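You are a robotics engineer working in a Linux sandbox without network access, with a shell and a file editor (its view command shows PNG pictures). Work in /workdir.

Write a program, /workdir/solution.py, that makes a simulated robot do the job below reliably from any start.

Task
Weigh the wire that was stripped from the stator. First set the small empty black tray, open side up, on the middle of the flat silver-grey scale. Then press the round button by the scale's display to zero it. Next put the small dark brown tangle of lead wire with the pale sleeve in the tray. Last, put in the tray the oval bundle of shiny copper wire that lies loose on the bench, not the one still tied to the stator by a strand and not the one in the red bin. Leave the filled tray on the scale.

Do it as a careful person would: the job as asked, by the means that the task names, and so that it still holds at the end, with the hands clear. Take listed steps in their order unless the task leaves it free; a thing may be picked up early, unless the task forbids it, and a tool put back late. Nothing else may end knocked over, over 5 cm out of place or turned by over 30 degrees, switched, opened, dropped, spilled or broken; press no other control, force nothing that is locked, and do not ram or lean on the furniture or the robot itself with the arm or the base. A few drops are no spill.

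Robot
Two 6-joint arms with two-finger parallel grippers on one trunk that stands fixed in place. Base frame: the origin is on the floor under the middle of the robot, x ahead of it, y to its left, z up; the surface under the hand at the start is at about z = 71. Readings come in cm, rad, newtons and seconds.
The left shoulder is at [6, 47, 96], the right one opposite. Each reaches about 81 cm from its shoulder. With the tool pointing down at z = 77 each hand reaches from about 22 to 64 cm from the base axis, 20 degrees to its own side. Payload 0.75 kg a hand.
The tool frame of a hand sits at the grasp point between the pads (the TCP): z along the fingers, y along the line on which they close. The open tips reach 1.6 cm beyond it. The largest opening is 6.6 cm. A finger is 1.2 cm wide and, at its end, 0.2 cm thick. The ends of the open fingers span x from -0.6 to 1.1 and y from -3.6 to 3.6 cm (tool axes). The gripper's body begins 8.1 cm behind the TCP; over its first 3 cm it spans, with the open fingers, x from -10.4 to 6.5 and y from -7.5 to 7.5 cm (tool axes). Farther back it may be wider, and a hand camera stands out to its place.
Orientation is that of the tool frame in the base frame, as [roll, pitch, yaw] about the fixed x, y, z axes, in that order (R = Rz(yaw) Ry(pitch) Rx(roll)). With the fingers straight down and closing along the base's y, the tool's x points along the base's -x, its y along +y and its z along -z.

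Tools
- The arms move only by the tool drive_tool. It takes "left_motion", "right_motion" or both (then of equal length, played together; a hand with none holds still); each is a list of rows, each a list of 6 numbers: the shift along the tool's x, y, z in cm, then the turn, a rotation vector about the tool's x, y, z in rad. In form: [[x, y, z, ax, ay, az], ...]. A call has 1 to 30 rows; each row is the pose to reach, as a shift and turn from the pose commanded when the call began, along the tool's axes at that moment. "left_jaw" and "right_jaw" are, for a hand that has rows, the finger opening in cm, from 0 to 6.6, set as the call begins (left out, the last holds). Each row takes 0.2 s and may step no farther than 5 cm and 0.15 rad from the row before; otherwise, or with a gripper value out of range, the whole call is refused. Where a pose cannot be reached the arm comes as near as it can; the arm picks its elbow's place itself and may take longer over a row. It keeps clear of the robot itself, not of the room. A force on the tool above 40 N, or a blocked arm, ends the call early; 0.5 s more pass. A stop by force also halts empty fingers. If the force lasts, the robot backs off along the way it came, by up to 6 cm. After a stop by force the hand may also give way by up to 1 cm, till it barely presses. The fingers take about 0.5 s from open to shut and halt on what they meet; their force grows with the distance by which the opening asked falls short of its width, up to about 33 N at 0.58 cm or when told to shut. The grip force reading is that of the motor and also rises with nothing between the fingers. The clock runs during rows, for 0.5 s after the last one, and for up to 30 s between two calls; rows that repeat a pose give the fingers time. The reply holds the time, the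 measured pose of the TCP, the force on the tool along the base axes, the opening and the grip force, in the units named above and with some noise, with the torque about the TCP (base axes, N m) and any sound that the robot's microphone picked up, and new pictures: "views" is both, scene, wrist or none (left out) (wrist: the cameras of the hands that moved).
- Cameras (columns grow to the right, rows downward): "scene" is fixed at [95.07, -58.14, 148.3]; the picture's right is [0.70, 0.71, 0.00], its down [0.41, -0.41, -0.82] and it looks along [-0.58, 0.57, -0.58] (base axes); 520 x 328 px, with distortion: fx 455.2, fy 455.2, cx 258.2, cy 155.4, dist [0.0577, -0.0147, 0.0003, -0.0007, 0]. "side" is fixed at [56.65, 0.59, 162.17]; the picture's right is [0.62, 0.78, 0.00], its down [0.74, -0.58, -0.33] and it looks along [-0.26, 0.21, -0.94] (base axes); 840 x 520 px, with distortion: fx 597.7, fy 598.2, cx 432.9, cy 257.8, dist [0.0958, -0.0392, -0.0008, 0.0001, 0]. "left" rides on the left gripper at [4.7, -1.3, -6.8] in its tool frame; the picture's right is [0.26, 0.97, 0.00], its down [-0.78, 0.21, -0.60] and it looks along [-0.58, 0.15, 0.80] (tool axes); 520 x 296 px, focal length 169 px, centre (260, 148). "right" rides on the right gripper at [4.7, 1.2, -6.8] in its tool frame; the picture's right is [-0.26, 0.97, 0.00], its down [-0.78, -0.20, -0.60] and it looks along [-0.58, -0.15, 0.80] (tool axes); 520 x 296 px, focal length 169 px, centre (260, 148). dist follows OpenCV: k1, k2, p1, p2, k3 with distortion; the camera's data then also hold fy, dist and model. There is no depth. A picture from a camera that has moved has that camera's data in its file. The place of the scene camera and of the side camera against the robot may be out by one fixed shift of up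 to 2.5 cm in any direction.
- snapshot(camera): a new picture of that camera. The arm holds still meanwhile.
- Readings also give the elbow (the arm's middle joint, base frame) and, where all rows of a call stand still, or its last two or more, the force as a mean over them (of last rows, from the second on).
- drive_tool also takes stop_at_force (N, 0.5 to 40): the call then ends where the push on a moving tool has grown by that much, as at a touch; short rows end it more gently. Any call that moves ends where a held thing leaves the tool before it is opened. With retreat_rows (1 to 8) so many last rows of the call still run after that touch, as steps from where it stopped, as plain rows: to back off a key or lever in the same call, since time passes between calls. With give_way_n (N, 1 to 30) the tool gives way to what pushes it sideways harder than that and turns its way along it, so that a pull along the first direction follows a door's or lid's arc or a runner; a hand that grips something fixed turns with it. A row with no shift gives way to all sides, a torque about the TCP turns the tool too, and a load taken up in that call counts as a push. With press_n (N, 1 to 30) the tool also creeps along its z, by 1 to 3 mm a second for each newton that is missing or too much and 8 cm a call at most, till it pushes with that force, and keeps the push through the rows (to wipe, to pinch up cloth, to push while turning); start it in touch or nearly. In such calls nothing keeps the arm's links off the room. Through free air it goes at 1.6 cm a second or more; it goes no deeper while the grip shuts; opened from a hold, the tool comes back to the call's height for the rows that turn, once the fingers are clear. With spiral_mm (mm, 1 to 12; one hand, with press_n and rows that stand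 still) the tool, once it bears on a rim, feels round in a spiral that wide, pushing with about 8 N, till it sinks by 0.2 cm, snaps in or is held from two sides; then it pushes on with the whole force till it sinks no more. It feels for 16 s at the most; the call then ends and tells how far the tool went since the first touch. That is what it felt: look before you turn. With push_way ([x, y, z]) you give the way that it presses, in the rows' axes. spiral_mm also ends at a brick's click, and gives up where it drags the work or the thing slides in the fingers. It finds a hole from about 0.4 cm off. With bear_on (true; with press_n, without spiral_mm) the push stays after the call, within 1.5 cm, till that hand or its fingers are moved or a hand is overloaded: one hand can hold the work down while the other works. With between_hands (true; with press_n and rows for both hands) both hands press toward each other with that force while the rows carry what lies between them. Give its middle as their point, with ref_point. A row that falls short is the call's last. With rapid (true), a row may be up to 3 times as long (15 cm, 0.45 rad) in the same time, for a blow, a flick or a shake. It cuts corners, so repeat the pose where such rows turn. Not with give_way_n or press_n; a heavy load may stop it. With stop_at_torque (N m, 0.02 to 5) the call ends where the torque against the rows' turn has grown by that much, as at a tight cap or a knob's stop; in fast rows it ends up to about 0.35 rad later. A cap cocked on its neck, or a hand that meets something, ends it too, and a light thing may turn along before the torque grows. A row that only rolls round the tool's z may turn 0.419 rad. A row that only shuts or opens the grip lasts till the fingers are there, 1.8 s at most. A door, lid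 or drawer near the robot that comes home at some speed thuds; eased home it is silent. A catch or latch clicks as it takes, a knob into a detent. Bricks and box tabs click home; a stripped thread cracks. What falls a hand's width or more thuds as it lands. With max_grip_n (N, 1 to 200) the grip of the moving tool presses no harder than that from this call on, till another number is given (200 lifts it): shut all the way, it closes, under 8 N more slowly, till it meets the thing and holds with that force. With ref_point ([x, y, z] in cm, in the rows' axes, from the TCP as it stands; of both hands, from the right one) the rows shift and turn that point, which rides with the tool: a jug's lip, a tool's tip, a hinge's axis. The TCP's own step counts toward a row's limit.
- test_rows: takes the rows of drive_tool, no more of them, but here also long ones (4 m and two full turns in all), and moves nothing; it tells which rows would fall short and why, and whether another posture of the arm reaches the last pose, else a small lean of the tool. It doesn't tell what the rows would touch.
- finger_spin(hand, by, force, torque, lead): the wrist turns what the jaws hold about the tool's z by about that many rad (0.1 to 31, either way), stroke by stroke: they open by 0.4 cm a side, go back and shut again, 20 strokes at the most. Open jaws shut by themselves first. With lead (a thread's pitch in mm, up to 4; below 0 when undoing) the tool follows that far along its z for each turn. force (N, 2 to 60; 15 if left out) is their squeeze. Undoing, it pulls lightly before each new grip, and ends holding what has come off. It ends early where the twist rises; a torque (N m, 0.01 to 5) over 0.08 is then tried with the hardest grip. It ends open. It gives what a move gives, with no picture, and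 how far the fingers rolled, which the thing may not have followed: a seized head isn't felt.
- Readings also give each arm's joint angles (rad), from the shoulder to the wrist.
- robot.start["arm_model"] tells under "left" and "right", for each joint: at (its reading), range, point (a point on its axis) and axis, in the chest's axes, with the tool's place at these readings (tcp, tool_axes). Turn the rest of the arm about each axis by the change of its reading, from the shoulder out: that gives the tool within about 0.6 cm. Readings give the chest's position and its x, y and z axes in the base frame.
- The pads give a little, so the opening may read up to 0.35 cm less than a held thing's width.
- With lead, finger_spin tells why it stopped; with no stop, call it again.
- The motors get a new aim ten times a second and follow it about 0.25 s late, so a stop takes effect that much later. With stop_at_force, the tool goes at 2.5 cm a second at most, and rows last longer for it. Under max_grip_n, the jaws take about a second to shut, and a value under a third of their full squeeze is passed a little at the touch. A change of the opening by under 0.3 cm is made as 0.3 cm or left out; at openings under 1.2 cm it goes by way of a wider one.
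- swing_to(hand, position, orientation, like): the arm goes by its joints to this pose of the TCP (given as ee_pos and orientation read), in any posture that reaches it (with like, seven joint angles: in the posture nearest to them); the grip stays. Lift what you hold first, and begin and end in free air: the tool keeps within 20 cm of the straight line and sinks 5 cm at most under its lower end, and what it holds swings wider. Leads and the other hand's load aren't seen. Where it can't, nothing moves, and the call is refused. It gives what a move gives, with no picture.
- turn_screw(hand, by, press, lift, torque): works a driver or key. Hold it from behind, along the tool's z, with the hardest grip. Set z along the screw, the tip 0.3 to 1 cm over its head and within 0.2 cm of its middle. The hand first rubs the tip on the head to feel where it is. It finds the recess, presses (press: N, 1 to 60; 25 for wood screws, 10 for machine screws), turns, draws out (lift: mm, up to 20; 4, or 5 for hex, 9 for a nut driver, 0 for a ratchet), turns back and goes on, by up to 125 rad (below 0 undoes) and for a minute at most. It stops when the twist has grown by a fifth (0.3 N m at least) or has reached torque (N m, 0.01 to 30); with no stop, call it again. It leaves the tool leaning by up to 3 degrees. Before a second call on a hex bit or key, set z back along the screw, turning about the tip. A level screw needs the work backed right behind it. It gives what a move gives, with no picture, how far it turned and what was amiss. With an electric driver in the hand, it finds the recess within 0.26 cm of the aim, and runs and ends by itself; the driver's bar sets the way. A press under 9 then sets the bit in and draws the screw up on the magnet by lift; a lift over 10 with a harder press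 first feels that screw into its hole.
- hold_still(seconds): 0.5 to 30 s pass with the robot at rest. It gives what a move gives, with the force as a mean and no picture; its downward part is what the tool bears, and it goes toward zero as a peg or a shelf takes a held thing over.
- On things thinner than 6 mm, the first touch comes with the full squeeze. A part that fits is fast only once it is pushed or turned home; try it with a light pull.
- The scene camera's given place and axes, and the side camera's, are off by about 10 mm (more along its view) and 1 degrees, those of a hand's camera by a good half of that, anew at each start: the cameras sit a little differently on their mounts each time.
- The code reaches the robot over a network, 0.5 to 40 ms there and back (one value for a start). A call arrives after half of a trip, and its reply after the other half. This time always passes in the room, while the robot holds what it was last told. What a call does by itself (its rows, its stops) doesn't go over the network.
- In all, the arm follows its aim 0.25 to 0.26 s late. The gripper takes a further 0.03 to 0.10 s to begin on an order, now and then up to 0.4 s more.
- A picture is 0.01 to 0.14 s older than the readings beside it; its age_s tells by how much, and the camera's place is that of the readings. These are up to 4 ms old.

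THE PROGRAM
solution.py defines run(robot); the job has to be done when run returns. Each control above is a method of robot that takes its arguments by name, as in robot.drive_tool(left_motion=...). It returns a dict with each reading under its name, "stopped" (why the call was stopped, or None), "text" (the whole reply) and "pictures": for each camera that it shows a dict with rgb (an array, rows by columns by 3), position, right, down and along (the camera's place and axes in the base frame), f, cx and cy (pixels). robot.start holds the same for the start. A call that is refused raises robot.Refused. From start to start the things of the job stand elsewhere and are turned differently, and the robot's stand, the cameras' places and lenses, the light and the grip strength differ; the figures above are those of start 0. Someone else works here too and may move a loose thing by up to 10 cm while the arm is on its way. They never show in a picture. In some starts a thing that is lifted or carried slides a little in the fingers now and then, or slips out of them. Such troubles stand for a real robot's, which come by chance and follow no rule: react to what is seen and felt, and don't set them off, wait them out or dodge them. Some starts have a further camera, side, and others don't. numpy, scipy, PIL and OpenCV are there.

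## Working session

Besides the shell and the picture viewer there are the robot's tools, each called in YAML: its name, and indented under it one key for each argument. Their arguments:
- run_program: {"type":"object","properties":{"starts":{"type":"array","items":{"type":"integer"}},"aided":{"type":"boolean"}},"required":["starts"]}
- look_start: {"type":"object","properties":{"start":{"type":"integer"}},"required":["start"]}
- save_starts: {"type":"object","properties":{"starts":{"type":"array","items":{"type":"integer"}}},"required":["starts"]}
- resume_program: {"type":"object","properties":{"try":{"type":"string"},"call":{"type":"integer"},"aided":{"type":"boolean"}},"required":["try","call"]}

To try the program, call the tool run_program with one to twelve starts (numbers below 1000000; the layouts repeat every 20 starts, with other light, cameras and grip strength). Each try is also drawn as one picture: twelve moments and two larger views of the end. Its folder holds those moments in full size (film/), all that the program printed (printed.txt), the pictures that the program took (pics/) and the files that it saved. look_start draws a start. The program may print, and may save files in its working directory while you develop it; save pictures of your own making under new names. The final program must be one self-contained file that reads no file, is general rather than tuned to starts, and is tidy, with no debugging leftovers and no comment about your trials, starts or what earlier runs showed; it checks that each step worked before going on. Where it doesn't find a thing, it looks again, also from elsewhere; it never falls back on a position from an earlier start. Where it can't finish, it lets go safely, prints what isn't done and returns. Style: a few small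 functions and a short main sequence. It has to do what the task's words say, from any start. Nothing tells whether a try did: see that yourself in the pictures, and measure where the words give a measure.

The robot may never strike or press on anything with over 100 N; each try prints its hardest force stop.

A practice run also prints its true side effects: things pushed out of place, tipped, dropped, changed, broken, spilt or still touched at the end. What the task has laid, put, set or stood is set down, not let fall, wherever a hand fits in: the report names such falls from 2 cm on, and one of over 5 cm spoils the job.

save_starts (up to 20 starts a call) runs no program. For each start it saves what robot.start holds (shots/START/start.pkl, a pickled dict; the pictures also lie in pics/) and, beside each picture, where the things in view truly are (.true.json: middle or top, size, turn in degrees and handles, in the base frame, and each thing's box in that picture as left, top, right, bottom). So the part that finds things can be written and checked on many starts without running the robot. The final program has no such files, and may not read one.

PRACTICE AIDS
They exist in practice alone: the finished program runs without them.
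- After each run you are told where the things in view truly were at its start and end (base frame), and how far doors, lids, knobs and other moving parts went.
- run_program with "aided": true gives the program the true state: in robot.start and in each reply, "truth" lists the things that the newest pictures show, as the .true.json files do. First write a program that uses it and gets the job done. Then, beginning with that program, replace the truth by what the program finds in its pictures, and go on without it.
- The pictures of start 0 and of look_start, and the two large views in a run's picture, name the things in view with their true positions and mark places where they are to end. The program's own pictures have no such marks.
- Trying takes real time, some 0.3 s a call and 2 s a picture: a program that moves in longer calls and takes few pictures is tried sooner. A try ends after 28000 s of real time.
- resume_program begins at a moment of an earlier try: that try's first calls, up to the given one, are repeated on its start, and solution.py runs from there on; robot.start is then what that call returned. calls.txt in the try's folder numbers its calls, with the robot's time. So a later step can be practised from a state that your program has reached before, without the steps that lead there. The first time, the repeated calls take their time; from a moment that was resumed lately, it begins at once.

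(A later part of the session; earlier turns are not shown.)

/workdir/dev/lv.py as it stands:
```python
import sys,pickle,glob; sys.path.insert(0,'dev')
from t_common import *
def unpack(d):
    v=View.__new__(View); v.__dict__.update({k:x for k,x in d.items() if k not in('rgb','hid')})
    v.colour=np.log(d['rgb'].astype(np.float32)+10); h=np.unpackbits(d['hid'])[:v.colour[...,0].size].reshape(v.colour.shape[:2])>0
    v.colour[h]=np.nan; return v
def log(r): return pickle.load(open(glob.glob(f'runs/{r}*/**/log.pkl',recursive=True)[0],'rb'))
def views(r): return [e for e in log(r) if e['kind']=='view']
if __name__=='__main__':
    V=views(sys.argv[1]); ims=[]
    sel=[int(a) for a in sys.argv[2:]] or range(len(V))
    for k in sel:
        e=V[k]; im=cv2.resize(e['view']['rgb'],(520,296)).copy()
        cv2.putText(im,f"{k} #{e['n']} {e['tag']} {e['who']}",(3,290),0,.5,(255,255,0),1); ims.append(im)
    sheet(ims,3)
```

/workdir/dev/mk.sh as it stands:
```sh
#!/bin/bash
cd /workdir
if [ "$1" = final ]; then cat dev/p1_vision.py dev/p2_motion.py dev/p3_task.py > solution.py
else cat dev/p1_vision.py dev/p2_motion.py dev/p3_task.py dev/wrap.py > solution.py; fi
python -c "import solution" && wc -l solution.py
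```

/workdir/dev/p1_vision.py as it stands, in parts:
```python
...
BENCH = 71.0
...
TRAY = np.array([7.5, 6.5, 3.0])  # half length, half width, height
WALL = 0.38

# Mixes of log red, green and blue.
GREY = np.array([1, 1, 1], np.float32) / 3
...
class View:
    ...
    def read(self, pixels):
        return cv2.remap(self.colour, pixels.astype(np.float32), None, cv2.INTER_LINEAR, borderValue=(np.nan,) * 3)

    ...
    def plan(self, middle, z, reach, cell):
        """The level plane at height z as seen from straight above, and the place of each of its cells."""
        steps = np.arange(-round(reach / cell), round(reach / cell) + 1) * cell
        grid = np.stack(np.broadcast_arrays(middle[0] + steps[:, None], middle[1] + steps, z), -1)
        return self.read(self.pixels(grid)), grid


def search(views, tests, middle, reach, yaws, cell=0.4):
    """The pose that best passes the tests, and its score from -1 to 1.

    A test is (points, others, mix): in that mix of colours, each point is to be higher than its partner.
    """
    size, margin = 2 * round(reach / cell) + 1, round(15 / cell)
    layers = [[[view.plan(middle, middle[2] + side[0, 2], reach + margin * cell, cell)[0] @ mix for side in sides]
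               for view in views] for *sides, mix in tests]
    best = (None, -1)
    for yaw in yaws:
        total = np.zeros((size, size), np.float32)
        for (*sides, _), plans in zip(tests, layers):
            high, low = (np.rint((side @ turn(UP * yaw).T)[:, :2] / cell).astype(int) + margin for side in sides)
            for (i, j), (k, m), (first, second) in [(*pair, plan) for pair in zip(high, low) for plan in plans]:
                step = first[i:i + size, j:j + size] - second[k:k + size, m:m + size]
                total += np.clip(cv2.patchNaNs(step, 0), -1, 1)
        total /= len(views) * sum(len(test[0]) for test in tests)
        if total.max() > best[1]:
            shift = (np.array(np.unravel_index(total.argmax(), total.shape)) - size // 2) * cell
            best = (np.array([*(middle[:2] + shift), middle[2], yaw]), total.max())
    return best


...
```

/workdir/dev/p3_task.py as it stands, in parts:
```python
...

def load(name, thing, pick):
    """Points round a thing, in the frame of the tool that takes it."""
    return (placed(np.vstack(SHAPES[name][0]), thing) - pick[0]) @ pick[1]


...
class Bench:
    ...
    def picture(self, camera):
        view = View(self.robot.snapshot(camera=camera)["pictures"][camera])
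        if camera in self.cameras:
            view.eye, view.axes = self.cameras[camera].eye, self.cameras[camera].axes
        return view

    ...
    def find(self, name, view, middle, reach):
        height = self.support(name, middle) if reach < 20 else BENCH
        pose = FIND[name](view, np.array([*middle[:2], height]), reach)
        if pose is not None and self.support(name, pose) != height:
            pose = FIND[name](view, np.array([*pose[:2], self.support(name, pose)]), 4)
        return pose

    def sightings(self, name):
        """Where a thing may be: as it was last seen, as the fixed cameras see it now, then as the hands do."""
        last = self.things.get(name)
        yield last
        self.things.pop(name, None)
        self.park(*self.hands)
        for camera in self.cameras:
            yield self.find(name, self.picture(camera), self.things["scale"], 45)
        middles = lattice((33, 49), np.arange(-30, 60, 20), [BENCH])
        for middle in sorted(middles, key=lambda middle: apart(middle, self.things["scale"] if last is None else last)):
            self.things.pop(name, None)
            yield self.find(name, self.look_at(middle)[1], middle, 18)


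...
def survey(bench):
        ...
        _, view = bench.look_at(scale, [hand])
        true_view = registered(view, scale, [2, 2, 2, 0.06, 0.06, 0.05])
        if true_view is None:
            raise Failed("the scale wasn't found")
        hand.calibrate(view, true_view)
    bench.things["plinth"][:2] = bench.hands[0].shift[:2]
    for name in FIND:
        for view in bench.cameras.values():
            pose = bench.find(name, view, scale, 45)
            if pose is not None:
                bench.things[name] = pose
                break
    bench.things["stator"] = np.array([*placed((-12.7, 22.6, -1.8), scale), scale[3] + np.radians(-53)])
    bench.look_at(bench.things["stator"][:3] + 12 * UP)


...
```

run_program:
  starts: [7,1,2,6]
  aided: true

```text
start 7: the program ran to its end; ended at 184 s after 102 calls; force stops 0; side effects: none; picture: runs/008_start7/film.png
truly, at the start (base frame, cm): small tray middle [31.1, -17.2, 72.5], turned 82.0 degrees; scrap scale pan top [42.8, 3.0, 72.8], turned -90.0 degrees; scrap scale tare button middle [32.4, -2.5, 72.9], slid to -0.0 (shut 0.0, open 0.2); lead wire tangle middle [45.6, 33.5, 72.2], turned 126.0 degrees; finished copper bundle middle [46.0, 20.0, 73.3], turned 0.0 degrees; copper wire middle [30.7, 19.3, 77.1]; terminal winding frame middle [31.6, 28.1, 79.2], turned -53.0 degrees; nearly stripped stator middle [28.3, 25.6, 79.1], turned -53.0 degrees; plain winding frame middle [25.0, 23.1, 79.1], turned -53.0 degrees; scrap scale middle [41.0, 3.0, 71.9], turned -90.0 degrees; broken plastic piece middle [59.4, 18.8, 72.8], turned -80.0 degrees; copper wire ball middle [17.1, 13.7, 72.8], turned -62.0 degrees; broken plastic piece middle [62.6, 9.6, 72.8], turned 50.0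 degrees; broken plastic piece middle [66.4, 21.1, 72.7], turned 110.0 degrees; plywood board middle [62.6, 2.3, 71.6], turned -89.0 degrees; spring clip middle [56.3, -19.2, 72.6], turned -60.0 degrees
truly, at the end (base frame, cm): small tray middle [42.9, 3.2, 74.3], turned -89.0 degrees; scrap scale pan top [42.8, 3.0, 72.8], turned -90.0 degrees; scrap scale tare button middle [32.4, -2.5, 72.9], slid to -0.0 (shut 0.0, open 0.2); lead wire tangle middle [40.3, 6.5, 74.4], turned 132.0 degrees; finished copper bundle middle [43.6, 1.3, 75.5], turned 41.0 degrees; terminal winding frame middle [31.6, 28.1, 79.2], turned -53.0 degrees; nearly stripped stator middle [28.3, 25.6, 79.1], turned -53.0 degrees; long bolt middle [26.6, -41.2, 71.4], turned 132.0 degrees; plain winding frame middle [25.0, 23.1, 79.1], turned -53.0 degrees; copper wire middle [30.7, 19.3, 77.1]; pliers handle middle [51.8, -56.2, 72.1], turned to 0.0 degrees (shut 0.0, open 32.0); combination pliers middle [56.5, -57.2, 72.0], turned -138.0 degrees
truly, parts that move: scrap scale tare button slides from 0 (shut) to 2 (open) mm: -0 at the start, -0 to 2 on the way, -0 at the end; pliers handle turns from 0 (shut) to 32 (open) degrees: 0 at the start, 0 to 0 on the way, 0 at the end

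start 1: the program ran to its end; ended at 100 s after 46 calls; force stops 0; side effects: none; picture: runs/008_start1/film.png
truly, at the start (base frame, cm): small tray middle [41.1, -13.6, 72.5], turned 169.0 degrees; scrap scale pan top [47.8, 8.0, 72.8], turned -90.0 degrees; scrap scale tare button middle [37.4, 2.5, 72.9], slid to -0.0 (shut 0.0, open 0.2); lead wire tangle middle [51.9, 50.2, 72.2], turned -46.0 degrees; finished copper bundle middle [51.0, 24.1, 73.3], turned -91.0 degrees; terminal winding frame middle [36.6, 33.1, 79.2], turned -53.0 degrees; nearly stripped stator middle [33.3, 30.6, 79.1], turned -53.0 degrees; plain winding frame middle [30.0, 28.1, 79.1], turned -53.0 degrees; copper wire middle [35.7, 24.3, 77.1]; scrap scale middle [46.0, 8.0, 71.9], turned -90.0 degrees; copper wire ball middle [22.1, 18.7, 72.8], turned -62.0 degrees; spring clip middle [61.3, -14.2, 72.6], turned -60.0 degrees; broken plastic piece middle [64.4, 23.8, 72.8], turned -80.0 degrees; copper lead snip middle [22.1, -31.8, 71.2], turned 0.0 degrees; long bolt middle [31.6, -36.2, 71.4], turned 132.0 degrees; plywood board middle [67.6, 7.3, 71.6], turned -89.0 degrees
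truly, at the end (base frame, cm): small tray middle [48.0, 8.1, 74.3], turned -90.0 degrees; scrap scale pan top [47.8, 8.0, 72.8], turned -90.0 degrees; scrap scale tare button middle [37.4, 2.5, 72.9], slid to -0.0 (shut 0.0, open 0.2); lead wire tangle middle [51.9, 50.2, 72.2], turned -46.0 degrees; finished copper bundle middle [51.0, 24.1, 73.3], turned -91.0 degrees; terminal winding frame middle [36.6, 33.1, 79.2], turned -53.0 degrees; nearly stripped stator middle [33.3, 30.6, 79.1], turned -53.0 degrees; plain winding frame middle [30.0, 28.1, 79.1], turned -53.0 degrees; copper wire middle [35.7, 24.3, 77.1]; long bolt middle [31.6, -36.2, 71.4], turned 132.0 degrees; copper lead snip middle [25.1, -39.9, 71.2], turned -70.0 degrees; copper lead snip middle [22.1, -31.8, 71.2], turned 0.0 degrees; pliers handle middle [56.8, -51.2, 72.1], turned to 0.0 degrees (shut 0.0, open 32.0); copper wire ball middle [22.1, 18.7, 72.8], turned -62.0 degrees; combination pliers middle [61.5, -52.2, 72.0], turned -138.0 degrees; copper bin middle [32.0, -75.5, 75.2], turned -90.0 degrees
truly, parts that move: scrap scale tare button slides from 0 (shut) to 2 (open) mm: -0 at the start, -0 to 2 on the way, -0 at the end; pliers handle turns from 0 (shut) to 32 (open) degrees: 0 at the start, 0 to 0 on the way, 0 at the end
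the tangle is out of reach
the tangle is out of reach
the tangle is out of reach
the tangle is out of reach
Not done: the tangle didn't get to its place

start 2: the program ran to its end; ended at 145 s after 72 calls; force stops 0; side effects: none; picture: runs/008_start2/film.png
truly, at the start (base frame, cm): small tray middle [37.5, -20.6, 72.5], turned -167.0 degrees; scrap scale pan top [42.8, 3.0, 72.8], turned -90.0 degrees; scrap scale tare button middle [32.4, -2.5, 72.9], slid to -0.0 (shut 0.0, open 0.2); lead wire tangle middle [44.9, 41.4, 72.2], turned 34.0 degrees; finished copper bundle middle [42.6, 22.7, 73.3], turned 100.0 degrees; terminal winding frame middle [31.6, 28.1, 79.2], turned -53.0 degrees; nearly stripped stator middle [28.3, 25.6, 79.1], turned -53.0 degrees; plain winding frame middle [25.0, 23.1, 79.1], turned -53.0 degrees; copper wire middle [30.7, 19.4, 77.1]; scrap scale middle [41.0, 3.0, 71.9], turned -90.0 degrees; spring clip middle [56.3, -19.2, 72.6], turned -60.0 degrees; broken plastic piece middle [59.4, 18.8, 72.8], turned -80.0 degrees; copper wire ball middle [17.1, 13.7, 72.8], turned -62.0 degrees; plywood board middle [62.6, 2.3, 71.6], turned -89.0 degrees; long bolt middle [26.6, -41.2, 71.4], turned 132.0 degrees; broken plastic piece middle [62.6, 9.6, 72.8], turned 50.0 degrees
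truly, at the end (base frame, cm): small tray middle [43.1, 2.9, 74.3], turned 89.0 degrees; scrap scale pan top [42.8, 3.0, 72.8], turned -90.0 degrees; scrap scale tare button middle [32.4, -2.5, 72.9], slid to -0.0 (shut 0.0, open 0.2); lead wire tangle middle [39.8, -0.7, 74.4], turned 45.0 degrees; finished copper bundle middle [44.6, 3.1, 75.5], turned -91.0 degrees; terminal winding frame middle [31.6, 28.1, 79.2], turned -53.0 degrees; nearly stripped stator middle [28.3, 25.6, 79.1], turned -53.0 degrees; plain winding frame middle [25.0, 23.1, 79.1], turned -53.0 degrees; long bolt middle [26.6, -41.2, 71.4], turned 132.0 degrees; copper lead snip middle [20.1, -44.9, 71.2], turned -70.0 degrees; copper wire middle [30.7, 19.4, 77.1]; pliers handle middle [51.9, -56.2, 72.1], turned to 0.0 degrees (shut 0.0, open 32.0); combination pliers middle [56.5, -57.2, 72.0], turned -138.0 degrees
truly, parts that move: scrap scale tare button slides from 0 (shut) to 2 (open) mm: -0 at the start, -0 to 2 on the way, -0 at the end; pliers handle turns from 0 (shut) to 32 (open) degrees: 0 at the start, 0 to 0 on the way, 0 at the end

start 6: the program ran to its end; ended at 133 s after 70 calls; force stops 0; side effects: none; picture: runs/008_start6/film.png
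truly, at the start (base frame, cm): small tray middle [37.6, -10.2, 72.5], turned 109.0 degrees; scrap scale pan top [42.8, 13.0, 72.8], turned -90.0 degrees; scrap scale tare button middle [32.4, 7.5, 72.9], slid to -0.0 (shut 0.0, open 0.2); lead wire tangle middle [45.1, 43.3, 72.2], turned 35.0 degrees; finished copper bundle middle [44.3, 28.6, 73.3], turned 119.0 degrees; terminal winding frame middle [31.6, 38.1, 79.2], turned -53.0 degrees; nearly stripped stator middle [28.3, 35.6, 79.1], turned -53.0 degrees; plain winding frame middle [25.0, 33.1, 79.1], turned -53.0 degrees; copper wire middle [30.7, 29.4, 77.1]; copper wire ball middle [17.1, 23.7, 72.8], turned -62.0 degrees; scrap scale middle [41.0, 13.0, 71.9], turned -90.0 degrees; broken plastic piece middle [59.4, 28.8, 72.8], turned -80.0 degrees; long bolt middle [26.6, -31.2, 71.4], turned 132.0 degrees; spring clip middle [56.3, -9.2, 72.6], turned -60.0 degrees; broken plastic piece middle [62.6, 19.6, 72.8], turned 50.0 degrees; broken plastic piece middle [66.4, 31.1, 72.7], turned 110.0 degrees
truly, at the end (base frame, cm): small tray middle [43.9, 13.2, 74.3], turned 91.0 degrees; scrap scale pan top [42.8, 13.0, 72.8], turned -90.0 degrees; scrap scale tare button middle [32.4, 7.5, 72.9], slid to -0.0 (shut 0.0, open 0.2); lead wire tangle middle [40.8, 16.5, 74.4], turned -47.0 degrees; finished copper bundle middle [44.0, 11.6, 75.5], turned -130.0 degrees; terminal winding frame middle [31.6, 38.1, 79.2], turned -53.0 degrees; nearly stripped stator middle [28.3, 35.6, 79.1], turned -53.0 degrees; plain winding frame middle [25.0, 33.1, 79.1], turned -53.0 degrees; copper wire middle [30.7, 29.4, 77.1]; long bolt middle [26.6, -31.2, 71.4], turned 132.0 degrees; pliers handle middle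 [51.9, -46.2, 72.1], turned to 0.0 degrees (shut 0.0, open 32.0); combination pliers middle [56.5, -47.2, 72.0], turned -138.0 degrees; copper bin middle [27.0, -70.5, 75.2], turned -90.0 degrees; finished copper bundle middle [25.0, -71.0, 73.7], turned -105.0 degrees; copper wire ball middle [17.1, 23.7, 72.8], turned -62.0 degrees; broken plastic piece middle [59.4, 28.8, 72.8], turned -80.0 degrees
truly, parts that move: scrap scale tare button slides from 0 (shut) to 2 (open) mm: -0 at the start, -0 to 2 on the way, -0 at the end; pliers handle turns from 0 (shut) to 32 (open) degrees: 0 at the start, 0 to 0 on the way, 0 at the end
```

```bash
cd /workdir; grep -v "^#.*\(park\|look_at\)" runs/008_start1/out.txt | cut -c1-190 | head -50; echo; grep -v "^#.*\(park\|look_at\)" runs/008_start7/out.txt | cut -c1-190 | sed -n 28,200p
```

```text
camera left True [-0.17 -0.07 -0.02  0.01  0.   -0.  ]
camera right True [-0.05 -0.19 -0.25 -0.    0.    0.  ]
calibrated right [-1.37  2.37  0.11] [-0.32 -1.58 -0.78]
calibrated left [-1.03  2.36  0.13] [ 3.   -0.54  0.8 ]
find tray survey [ 40.09 -11.46  71.   168.97]
find tangle survey None
find tangle survey [ 92.27 -29.87  71.    48.16]
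find bundle survey [49.98 26.26 71.   87.22]
plan tray right pick [41.4  -5.28 73.67] z [ 0.47 -0.09 -0.88] x [-0.86  0.17 -0.48] place [40.31 10.21 75.47] z [ 0.    0.48 -0.88] x [-0.   -0.88 -0.48]
#15 t32 r put/carry/approach/look_from/travel 15 to [32.11 -3.47 87.87] err [ 0.3  -0.48 -0.79] deg [-1.6 -0.1  0.2] F [ -6.7 -17.7   0.1] gap 6.6
find tray put/carry/approach [ 39.78 -11.92  71.   168.63]
#17 grip 3.6 -> 3.6 0.1
#18 t36 r put/carry/move 9 to [38.78 -5.28 78.06] err [-0.26  0.23  0.13] deg [0.2 0.  0. ] F [ -9.9 -14.7   5.7] gap 3.6
#19 t38 r put/carry/touch 9 to [41.13 -5.76 73.67] err [-0.08  0.1   0.  ] deg [0.2 0.  0. ] F [-10.1 -13.1   7.2] gap 3.6
#20 grip 0.0 -> 0.35 21.2
   TRUTH small tray [40.9, -14.1, 75.9] 169.0 1
#21 t42 r put/carry/move 4 to [41.13 -5.76 77.67] err [-0.18 -0.18 -0.55] deg [ 0.2  0.6 -0.6] F [ 11.1  15.1 -11. ] gap 0.35
   TRUTH small tray [47.9, 7.9, 75.7] -89.0 2
#22 t47 r put/carry/set_down/travel 22 to [40.31 10.21 77.67] err [0.05 0.09 0.21] deg [-0.6  0.   0.3] F [-23.3 -26.    3.3] gap 0.35
   TRUTH small tray [48.1, 8.2, 74.3] -90.0 0
#24 t49 r put/carry/set_down/touch 4 to [40.31 10.21 75.37] err [0.24 0.33 0.9 ] deg [ 1.2 -0.5  0.1] F [13.2 17.6  7.3] gap 0.35
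#25 grip 2.0 -> 1.95 0.1
#26 t54 r put/carry/move 7 to [40.53 10.59 83.52] err [-0.08 -0.2  -0.33] deg [-0.1 -0.2  0.2] F [ 0.   1.7 -8.1] gap 1.95
find tray put/settled [46.95 10.26 72.8  89.61]
#30 t65 l tare/look_from/travel 5 to [36.61  4.62 82.57] err [0.05 0.07 0.34] deg [-0.  -0.4 -0.1] F [-6.  10.   3.5] gap 6.6
calibrated left [-0.94  2.27 -0.06] [3.2  0.24 0.16]
#32 grip 0.0 -> 0.0 16.3
#33 t69 l tare/move 5 to [36.61  4.62 76.57] err [ 0.06 -0.09 -0.17] deg [ 0.3 -0.  -0.3] F [ 1.1 -1.   4.2] gap 0.0
   #34 STOP None HEARD click
#34 t70 l tare/touch 5 to [36.61  4.62 73.67] err [ 0.02 -0.14  0.86] deg [-0.1 -0.   0. ] F [ 5.3 -5.2 18.1] gap 0.0
#35 t73 l tare/move 8 to [36.61  4.62 82.57] err [-0.21  0.17 -0.54] deg [ 0.4  0.4 -0. ] F [-2.3  3.3 -7.5] gap 0.0
#36 grip 6.6 -> 6.6 0.1
the tangle is out of reach
find tray put/settled [46.79 10.16 72.8  89.29]
find tangle put/settled None
the tangle is out of reach
find tray put/settled [46.77 10.18 72.8  89.13]
find tangle put/settled None
the tangle is out of reach
find tray put/settled [46.8  10.18 72.8  89.29]
find tangle put/settled None
the tangle is out of reach
find tray put/settled [46.8  10.16 72.8  89.47]
find tangle put/settled None
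Not done: the tangle didn't get to its place
things {'bench': array([ 0.,  0., 71.,  0.]), 'plinth': array([-1.03,  2.36, 71.  ,  0.  ]), 'scale': array([44.82, 10.08, 72.8 , -0.31]), 'tangle': array([ 92.27, -29.87,  71.  ,  48.16]), 

#32 t51 r put/carry/move 4 to [33.05 -9.5  77.42] err [-0.01 -0.03 -0.25] deg [-0.4  0.   0. ] F [  0.2  -1.3 -10.8] gap 0.36
   TRUTH small tray [45.0, 0.4, 76.4] -126.0 2
   TRUTH small tray [42.5, 3.2, 76.3] -89.0 2
#34 t61 r put/carry/set_down/travel 41 to [42.87 -3.59 77.42] err [-0.01  0.01  0.13] deg [0.1 0.  0. ] F [-8.6 -9.2  1.7] gap 0.36
   TRUTH small tray [42.5, 3.1, 74.3] -89.0 0
#36 t63 r put/carry/set_down/touch 4 to [42.87 -3.59 75.12] err [-0.05 -0.05  0.24] deg [-0.2  0.2 -0. ] F [-7.1 -8.2  6.2] gap 0.36
#37 grip 2.0 -> 1.95 0.2
#38 t67 r put/carry/move 6 to [42.8  -3.62 82.19] err [ 0.2   0.06 -0.09] deg [0.1 0.1 0.1] F [ 8.9 10.2 -6.5] gap 1.95
#40 grip 6.6 -> 6.59 0.1
find tray put/settled None
plan tray right pick [43.65 -3.65 75.22] z [ 0.  0. -1.] x [-1.    0.01  0.  ] place [43.71 -3.59 75.22] z [ 0.  0. -1.] x [-1.  0.  0.]
#42 t79 r put/carry/approach/look_from/travel 20 to [42.15 -3.64 92.22] err [-0.17  0.09 -0.11] deg [-0.2  0.1  0.5] F [10.8 12.  -0.8] gap 6.59
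find tray put/carry/approach [43.15  3.78 72.8  90.42]
#44 grip 3.6 -> 3.59 0.2
#45 t84 r put/carry/move 10 to [43.62 -3.53 80.22] err [0.14 0.23 0.17] deg [ 0.5 -0.2 -0.4] F [3.8 5.1 4.6] gap 3.59
#46 t86 r put/carry/touch 9 to [43.62 -3.53 75.22] err [-0.17 -0.16  0.04] deg [-0.1  0.2 -0.1] F [-0.1 -0.8  4.7] gap 3.59
#47 grip 0.0 -> 0.36 25.5
   TRUTH small tray [42.4, 2.8, 75.4] -89.0 2
#48 t89 r put/carry/move 2 to [43.62 -3.53 77.42] err [-0.23 -0.45 -0.89] deg [-0.8  0.7 -0.1] F [-1.2 -0.4 -9.2] gap 0.36
   TRUTH small tray [42.5, 3.3, 76.3] -89.0 2
#49 t90 r put/carry/move 1 to [43.62 -3.53 77.42] err [-0.03  0.03 -0.05] deg [-0.2  0.1  0. ] F [-0.2 -0.9 -9.6] gap 0.36
#50 t91 r put/carry/set_down/travel 1 to [43.71 -3.59 77.42] err [-0.08  0.02  0.01] deg [-0. -0.  0.] F [20.1 22.9 -6.4] gap 0.36
   TRUTH small tray [42.9, 3.3, 74.7] -89.0 2
#52 t93 r put/carry/set_down/touch 4 to [43.71 -3.59 75.12] err [0.08 0.08 0.62] deg [ 0.3 -0.3 -0. ] F [-6.3 -5.3  3.7] gap 0.36
   TRUTH small tray [42.9, 3.2, 74.3] -89.0 0
#53 grip 2.0 -> 2.06 0.1
#54 t96 r put/carry/move 7 to [43.78 -3.49 82.68] err [0.18 0.07 0.46] deg [ 0.4 -0.3 -0.3] F [ 6.   4.6 -7.1] gap 2.06
#56 grip 6.6 -> 6.57 0.0
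find tray put/settled [43.42  3.84 72.8  90.4 ]
#58 t103 r tare/look_from/travel 7 to [33.32 -1.73 82.57] err [-0.09 -0.25 -0.08] deg [-0.3 -0.2  0.4] F [3.9 6.9 4.1] gap 6.57
calibrated right [ 0.84  0.61 -0.39] [-0.93 -0.52  2.5 ]
#60 grip 0.0 -> 0.0 20.1
#61 t107 r tare/move 5 to [33.32 -1.73 76.57] err [0.11 0.09 0.48] deg [ 0.2 -0.   0.2] F [-1.6 -3.4  4.6] gap 0.0
#62 t108 r tare/move 1 to [33.32 -1.73 76.57] err [0.08 0.07 0.1 ] deg [ 0.4 -0.1  0.2] F [3.2 3.  5.2] gap 0.0
   #63 STOP None HEARD click
#63 t110 r tare/touch 5 to [33.32 -1.73 73.67] err [0.03 0.09 0.76] deg [ 0.1  0.  -0.1] F [ -8.8 -14.7  16.6] gap 0.0
#64 t112 r tare/move 8 to [33.32 -1.73 82.57] err [-0.04  0.01 -0.32] deg [-0.7 -0.  -0.1] F [-1.4 -1.  -7.7] gap 0.0
#65 grip 6.6 -> 6.59 0.0
plan tangle left pick [46.76 33.66 72.79] z [-0.11  0.22 -0.97] x [-0.44  0.86  0.25] place [41.01  7.01 74.97] z [-0.18  0.17 -0.97] x [-0.69  0.68  0.25]
#68 t123 l put/carry/approach/look_from/travel 14 to [47.77 31.68 81.51] err [ 0.22  0.36 -0.05] deg [ 0.9 -0.1  0. ] F [-15.1   6.9   1.6] gap 6.59
find tangle put/carry/approach [ 46.59  34.76  71.   121.3 ]
#70 grip 5.0 -> 5.0 0.0
#71 t126 l put/carry/move 4 to [47.54 33.2  77.64] err [ 0.1  -0.14  0.08] deg [-0.1  0.  -0.3] F [ 5.3 -2.3  4.8] gap 5.0
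#72 t129 l put/carry/touch 9 to [46.89 34.26 72.79] err [ 0.03 -0.07  0.1 ] deg [ 0.1 -0.2  0.1] F [ 4.9 -2.6  8.5] gap 4.98
   TRUTH lead wire tangle [46.1, 33.8, 72.2] 121.0 1
#73 grip 0.0 -> 2.1 25.2
   TRUTH lead wire tangle [45.9, 33.8, 78.4] 121.0 1
#74 t132 l put/carry/move 6 to [46.89 34.26 79.29] err [-0.08  0.13 -0.21] deg [-0.1  0.   0.3] F [ 2.9  0.4 -8.3] gap 2.1
   TRUTH lead wire tangle [40.0, 7.0, 78.0] 135.0 2
#75 t136 l put/carry/set_down/travel 14 to [41.01  7.01 79.29] err [-0.03  0.36 -0.68] deg [ 1.2  0.1 -0.1] F [ 22.  -24.4  -5.6] gap 2.1
   TRUTH lead wire tangle [40.1, 6.6, 78.7] 135.0 1
#76 t137 l put/carry/set_down/move 1 to [41.01  7.01 79.29] err [-0.01  0.03  0.01] deg [ 0.1 -0.   0.1] F [ 18.  -20.7  -6.4] gap 2.1
   TRUTH lead wire tangle [40.2, 6.4, 74.8] 135.0 1
#78 t140 l put/carry/set_down/touch 8 to [41.01  7.01 74.87] err [ 0.15 -0.18  0.51] deg [-0.4 -0.3  0.2] F [-17.9  19.3   6. ] gap 2.1
   TRUTH lead wire tangle [40.3, 6.5, 74.4] 132.0 0
#79 grip 3.3 -> 3.3 0.1
#80 t143 l put/carry/move 6 to [41.18  6.75 82.36] err [-0.02 -0.02 -0.06] deg [-0.   0.3 -0.3] F [-0.6  2.  -8.2] gap 3.3
#82 grip 6.6 -> 6.59 0.1
find tray put/settled [44.16  4.   72.8  89.9 ]
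find tangle put/settled None
plan bundle left pick [46.71 21.06 73.39] z [-0.25 -0.01 -0.97] x [-0.97 -0.06  0.25] place [44.44  2.29 75.57] z [-0.18 -0.17 -0.97] x [-0.69 -0.68  0.25]
#84 t151 l put/carry/approach/look_from/travel 14 to [48.45 21.16 82.24] err [-0.04 -0.26 -0.13] deg [-0.9  0.5 -0.6] F [-19.1  10.3   2.2] gap 6.59
find bundle put/carry/approach None
find bundle put/carry/approach/sightings [  46.33   21.02   71.   -177.12]
plan bundle left pick [46.73 21.04 73.39] z [-0.25 -0.01 -0.97] x [-0.97 -0.05  0.25] place [44.44  2.29 75.57] z [-0.18 -0.17 -0.97] x [-0.69 -0.68  0.25]
#88 t160 l put/carry/approach/look_from/travel 13 to [48.47 21.13 82.24] err [-0.11  0.26 -0.76] deg [0.9 0.5 0.1] F [-19.2  10.4   1.1] gap 6.59
find bundle put/carry/approach [  46.62   21.4    71.   -174.43]
#90 grip 6.6 -> 6.59 0.0
#91 t162 l put/carry/move 3 to [48.26 21.56 78.24] err [-0.04 -0.05  0.07] deg [-0.1  0.1 -0.3] F [ 4.5 -2.5  5.5] gap 6.59
#92 t165 l put/carry/touch 9 to [47.03 21.44 73.39] err [-0.02  0.06  0.05] deg [-0.1  0.2  0.2] F [ 5.5 -1.9  4.6] gap 6.59
   TRUTH finished copper bundle [45.9, 20.7, 73.3] 2.0 1
#93 grip 0.0 -> 5.0 25.1
   TRUTH finished copper bundle [45.7, 21.0, 79.2] 2.0 1
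#94 t169 l put/carry/move 6 to [47.03 21.44 79.89] err [-0.23  0.27 -0.61] deg [0.6 0.5 0.4] F [-2.   2.5 -9. ] gap 5.0
   TRUTH finished copper bundle [43.4, 1.7, 79.9] 40.0 1
#95 t171 l put/carry/set_down/travel 9 to [44.44  2.29 79.89] err [-0.06  0.16  0.21] deg [ 0.5 -0.5 -0.2] F [-19.4  21.4   3. ] gap 5.0
   TRUTH finished copper bundle [43.6, 1.3, 75.5] 41.0 0
#97 t174 l put/carry/set_down/touch 8 to [44.44  2.29 75.47] err [ 0.21 -0.2   0.25] deg [-0.  -0.1  0.1] F [-17.1  17.5   5.6] gap 5.0
#98 grip 6.2 -> 6.19 0.1
#99 t177 l put/carry/move 6 to [44.66  2.04 82.73] err [ 0.11 -0.14 -0.65] deg [0.2 0.3 0.1] F [ 0.1 -1.3 -8.8] gap 6.19
find tray put/settled [43.53  3.79 72.8  90.41]
find bundle put/settled [  44.63    2.59   73.18 -155.69]
things {'bench': array([ 0.,  0., 71.,  0.]), 'plinth': array([ 0.82,  0.89, 71.  ,  0.  ]), 'scale': array([41.53,  3.73, 72.8 , -0.28]), 'stator': array([ 28.94,  26.39,  71.  , -53.28]), 
```

View /workdir/runs/008_start2/film.png

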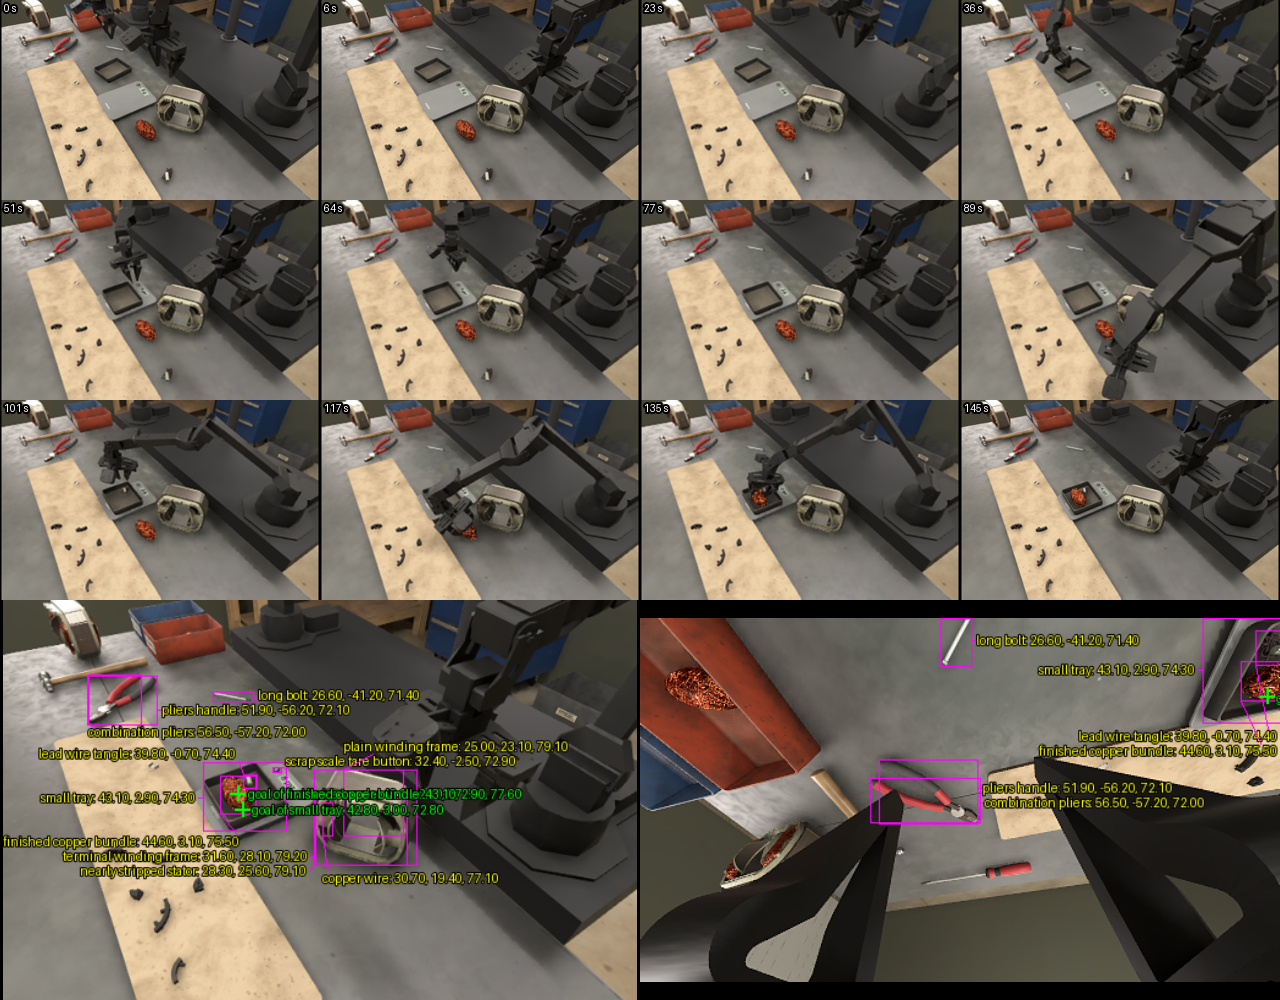

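```bash
cd /workdir; python - <<'EOF'
s=open('dev/p1_vision.py').read()
s=s.replace('''        steps = np.arange(-round(reach / cell), round(reach / cell) + 1) * cell
        grid = np.stack(np.broadcast_arrays(middle[0] + steps[:, None], middle[1] + steps, z), -1)
''','''        x, y = (np.arange(-count, count + 1) * cell for count in np.rint(np.ones(2) * reach / cell))
        grid = np.stack(np.broadcast_arrays(middle[0] + x[:, None], middle[1] + y, z), -1)
''')
s=s.replace("size, margin = 2 * round(reach / cell) + 1, round(15 / cell)","size, margin = 2 * np.rint(np.ones(2) * reach / cell).astype(int) + 1, round(15 / cell)")
s=s.replace("np.zeros((size, size), np.float32)","np.zeros(size, np.float32)")
s=s.replace("step = first[i:i + size, j:j + size] - second[k:k + size, m:m + size]","step = first[i:i + size[0], j:j + size[1]] - second[k:k + size[0], m:m + size[1]]")
s=s.replace("WALL = 0.38\n","WALL = 0.38\nZONE = np.array([43.0, 12.0, BENCH]), np.array([20.0, 48.0])  # middle and half size of the bench within reach\n")
open('dev/p1_vision.py','w').write(s)
s=open('dev/p3_task.py').read()
s=s.replace("if reach < 20 else BENCH","if np.max(reach) < 20 else BENCH")
s=s.replace('self.picture(camera), self.things["scale"], 45)','self.picture(camera), *ZONE)').replace("bench.find(name, view, scale, 45)","bench.find(name, view, *ZONE)")
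s=s.replace("def load(","def cargo(").replace("load(name","cargo(name")
open('dev/p3_task.py','w').write(s)
EOF
dev/mk.sh; python dev/lv.py 008_start7 5 6 7 8 9 10 11 12 13 14 15 16 17 18 19 20 21 22; grep -n "find\|plan" runs/008_start7/out.txt | cut -c1-100 | head -12
```

```text
861 solution.py
10:find tray survey [ 31.44 -16.54  71.    81.9 ]
11:find tangle survey [ 46.5   34.18  71.   116.86]
12:find bundle survey [  46.31   21.04   71.   -176.63]
14:plan tray right pick [ 30.83 -23.83  73.42] z [ 0.  0. -1.] x [-0.99  0.14  0.  ] place [43.71 -3
17:find tray put/carry/approach None
19:find tray put/carry/approach/sightings [ 31.42 -16.57  71.    81.88]
20:plan tray right pick [ 30.8  -23.86  73.42] z [ 0.  0. -1.] x [-0.99  0.14  0.  ] place [43.71 -3
22:find tray put/carry/approach None
23:find tray put/carry/approach/sightings [ 32.14 -16.94  71.    82.13]
24:plan tray right pick [ 31.55 -24.24  73.42] z [ 0.  0. -1.] x [-0.99  0.14  0.  ] place [43.71 -3
26:find tray put/carry/approach None
28:find tray put/carry/approach/sightings [ 31.4  -17.05  71.    81.26]
```

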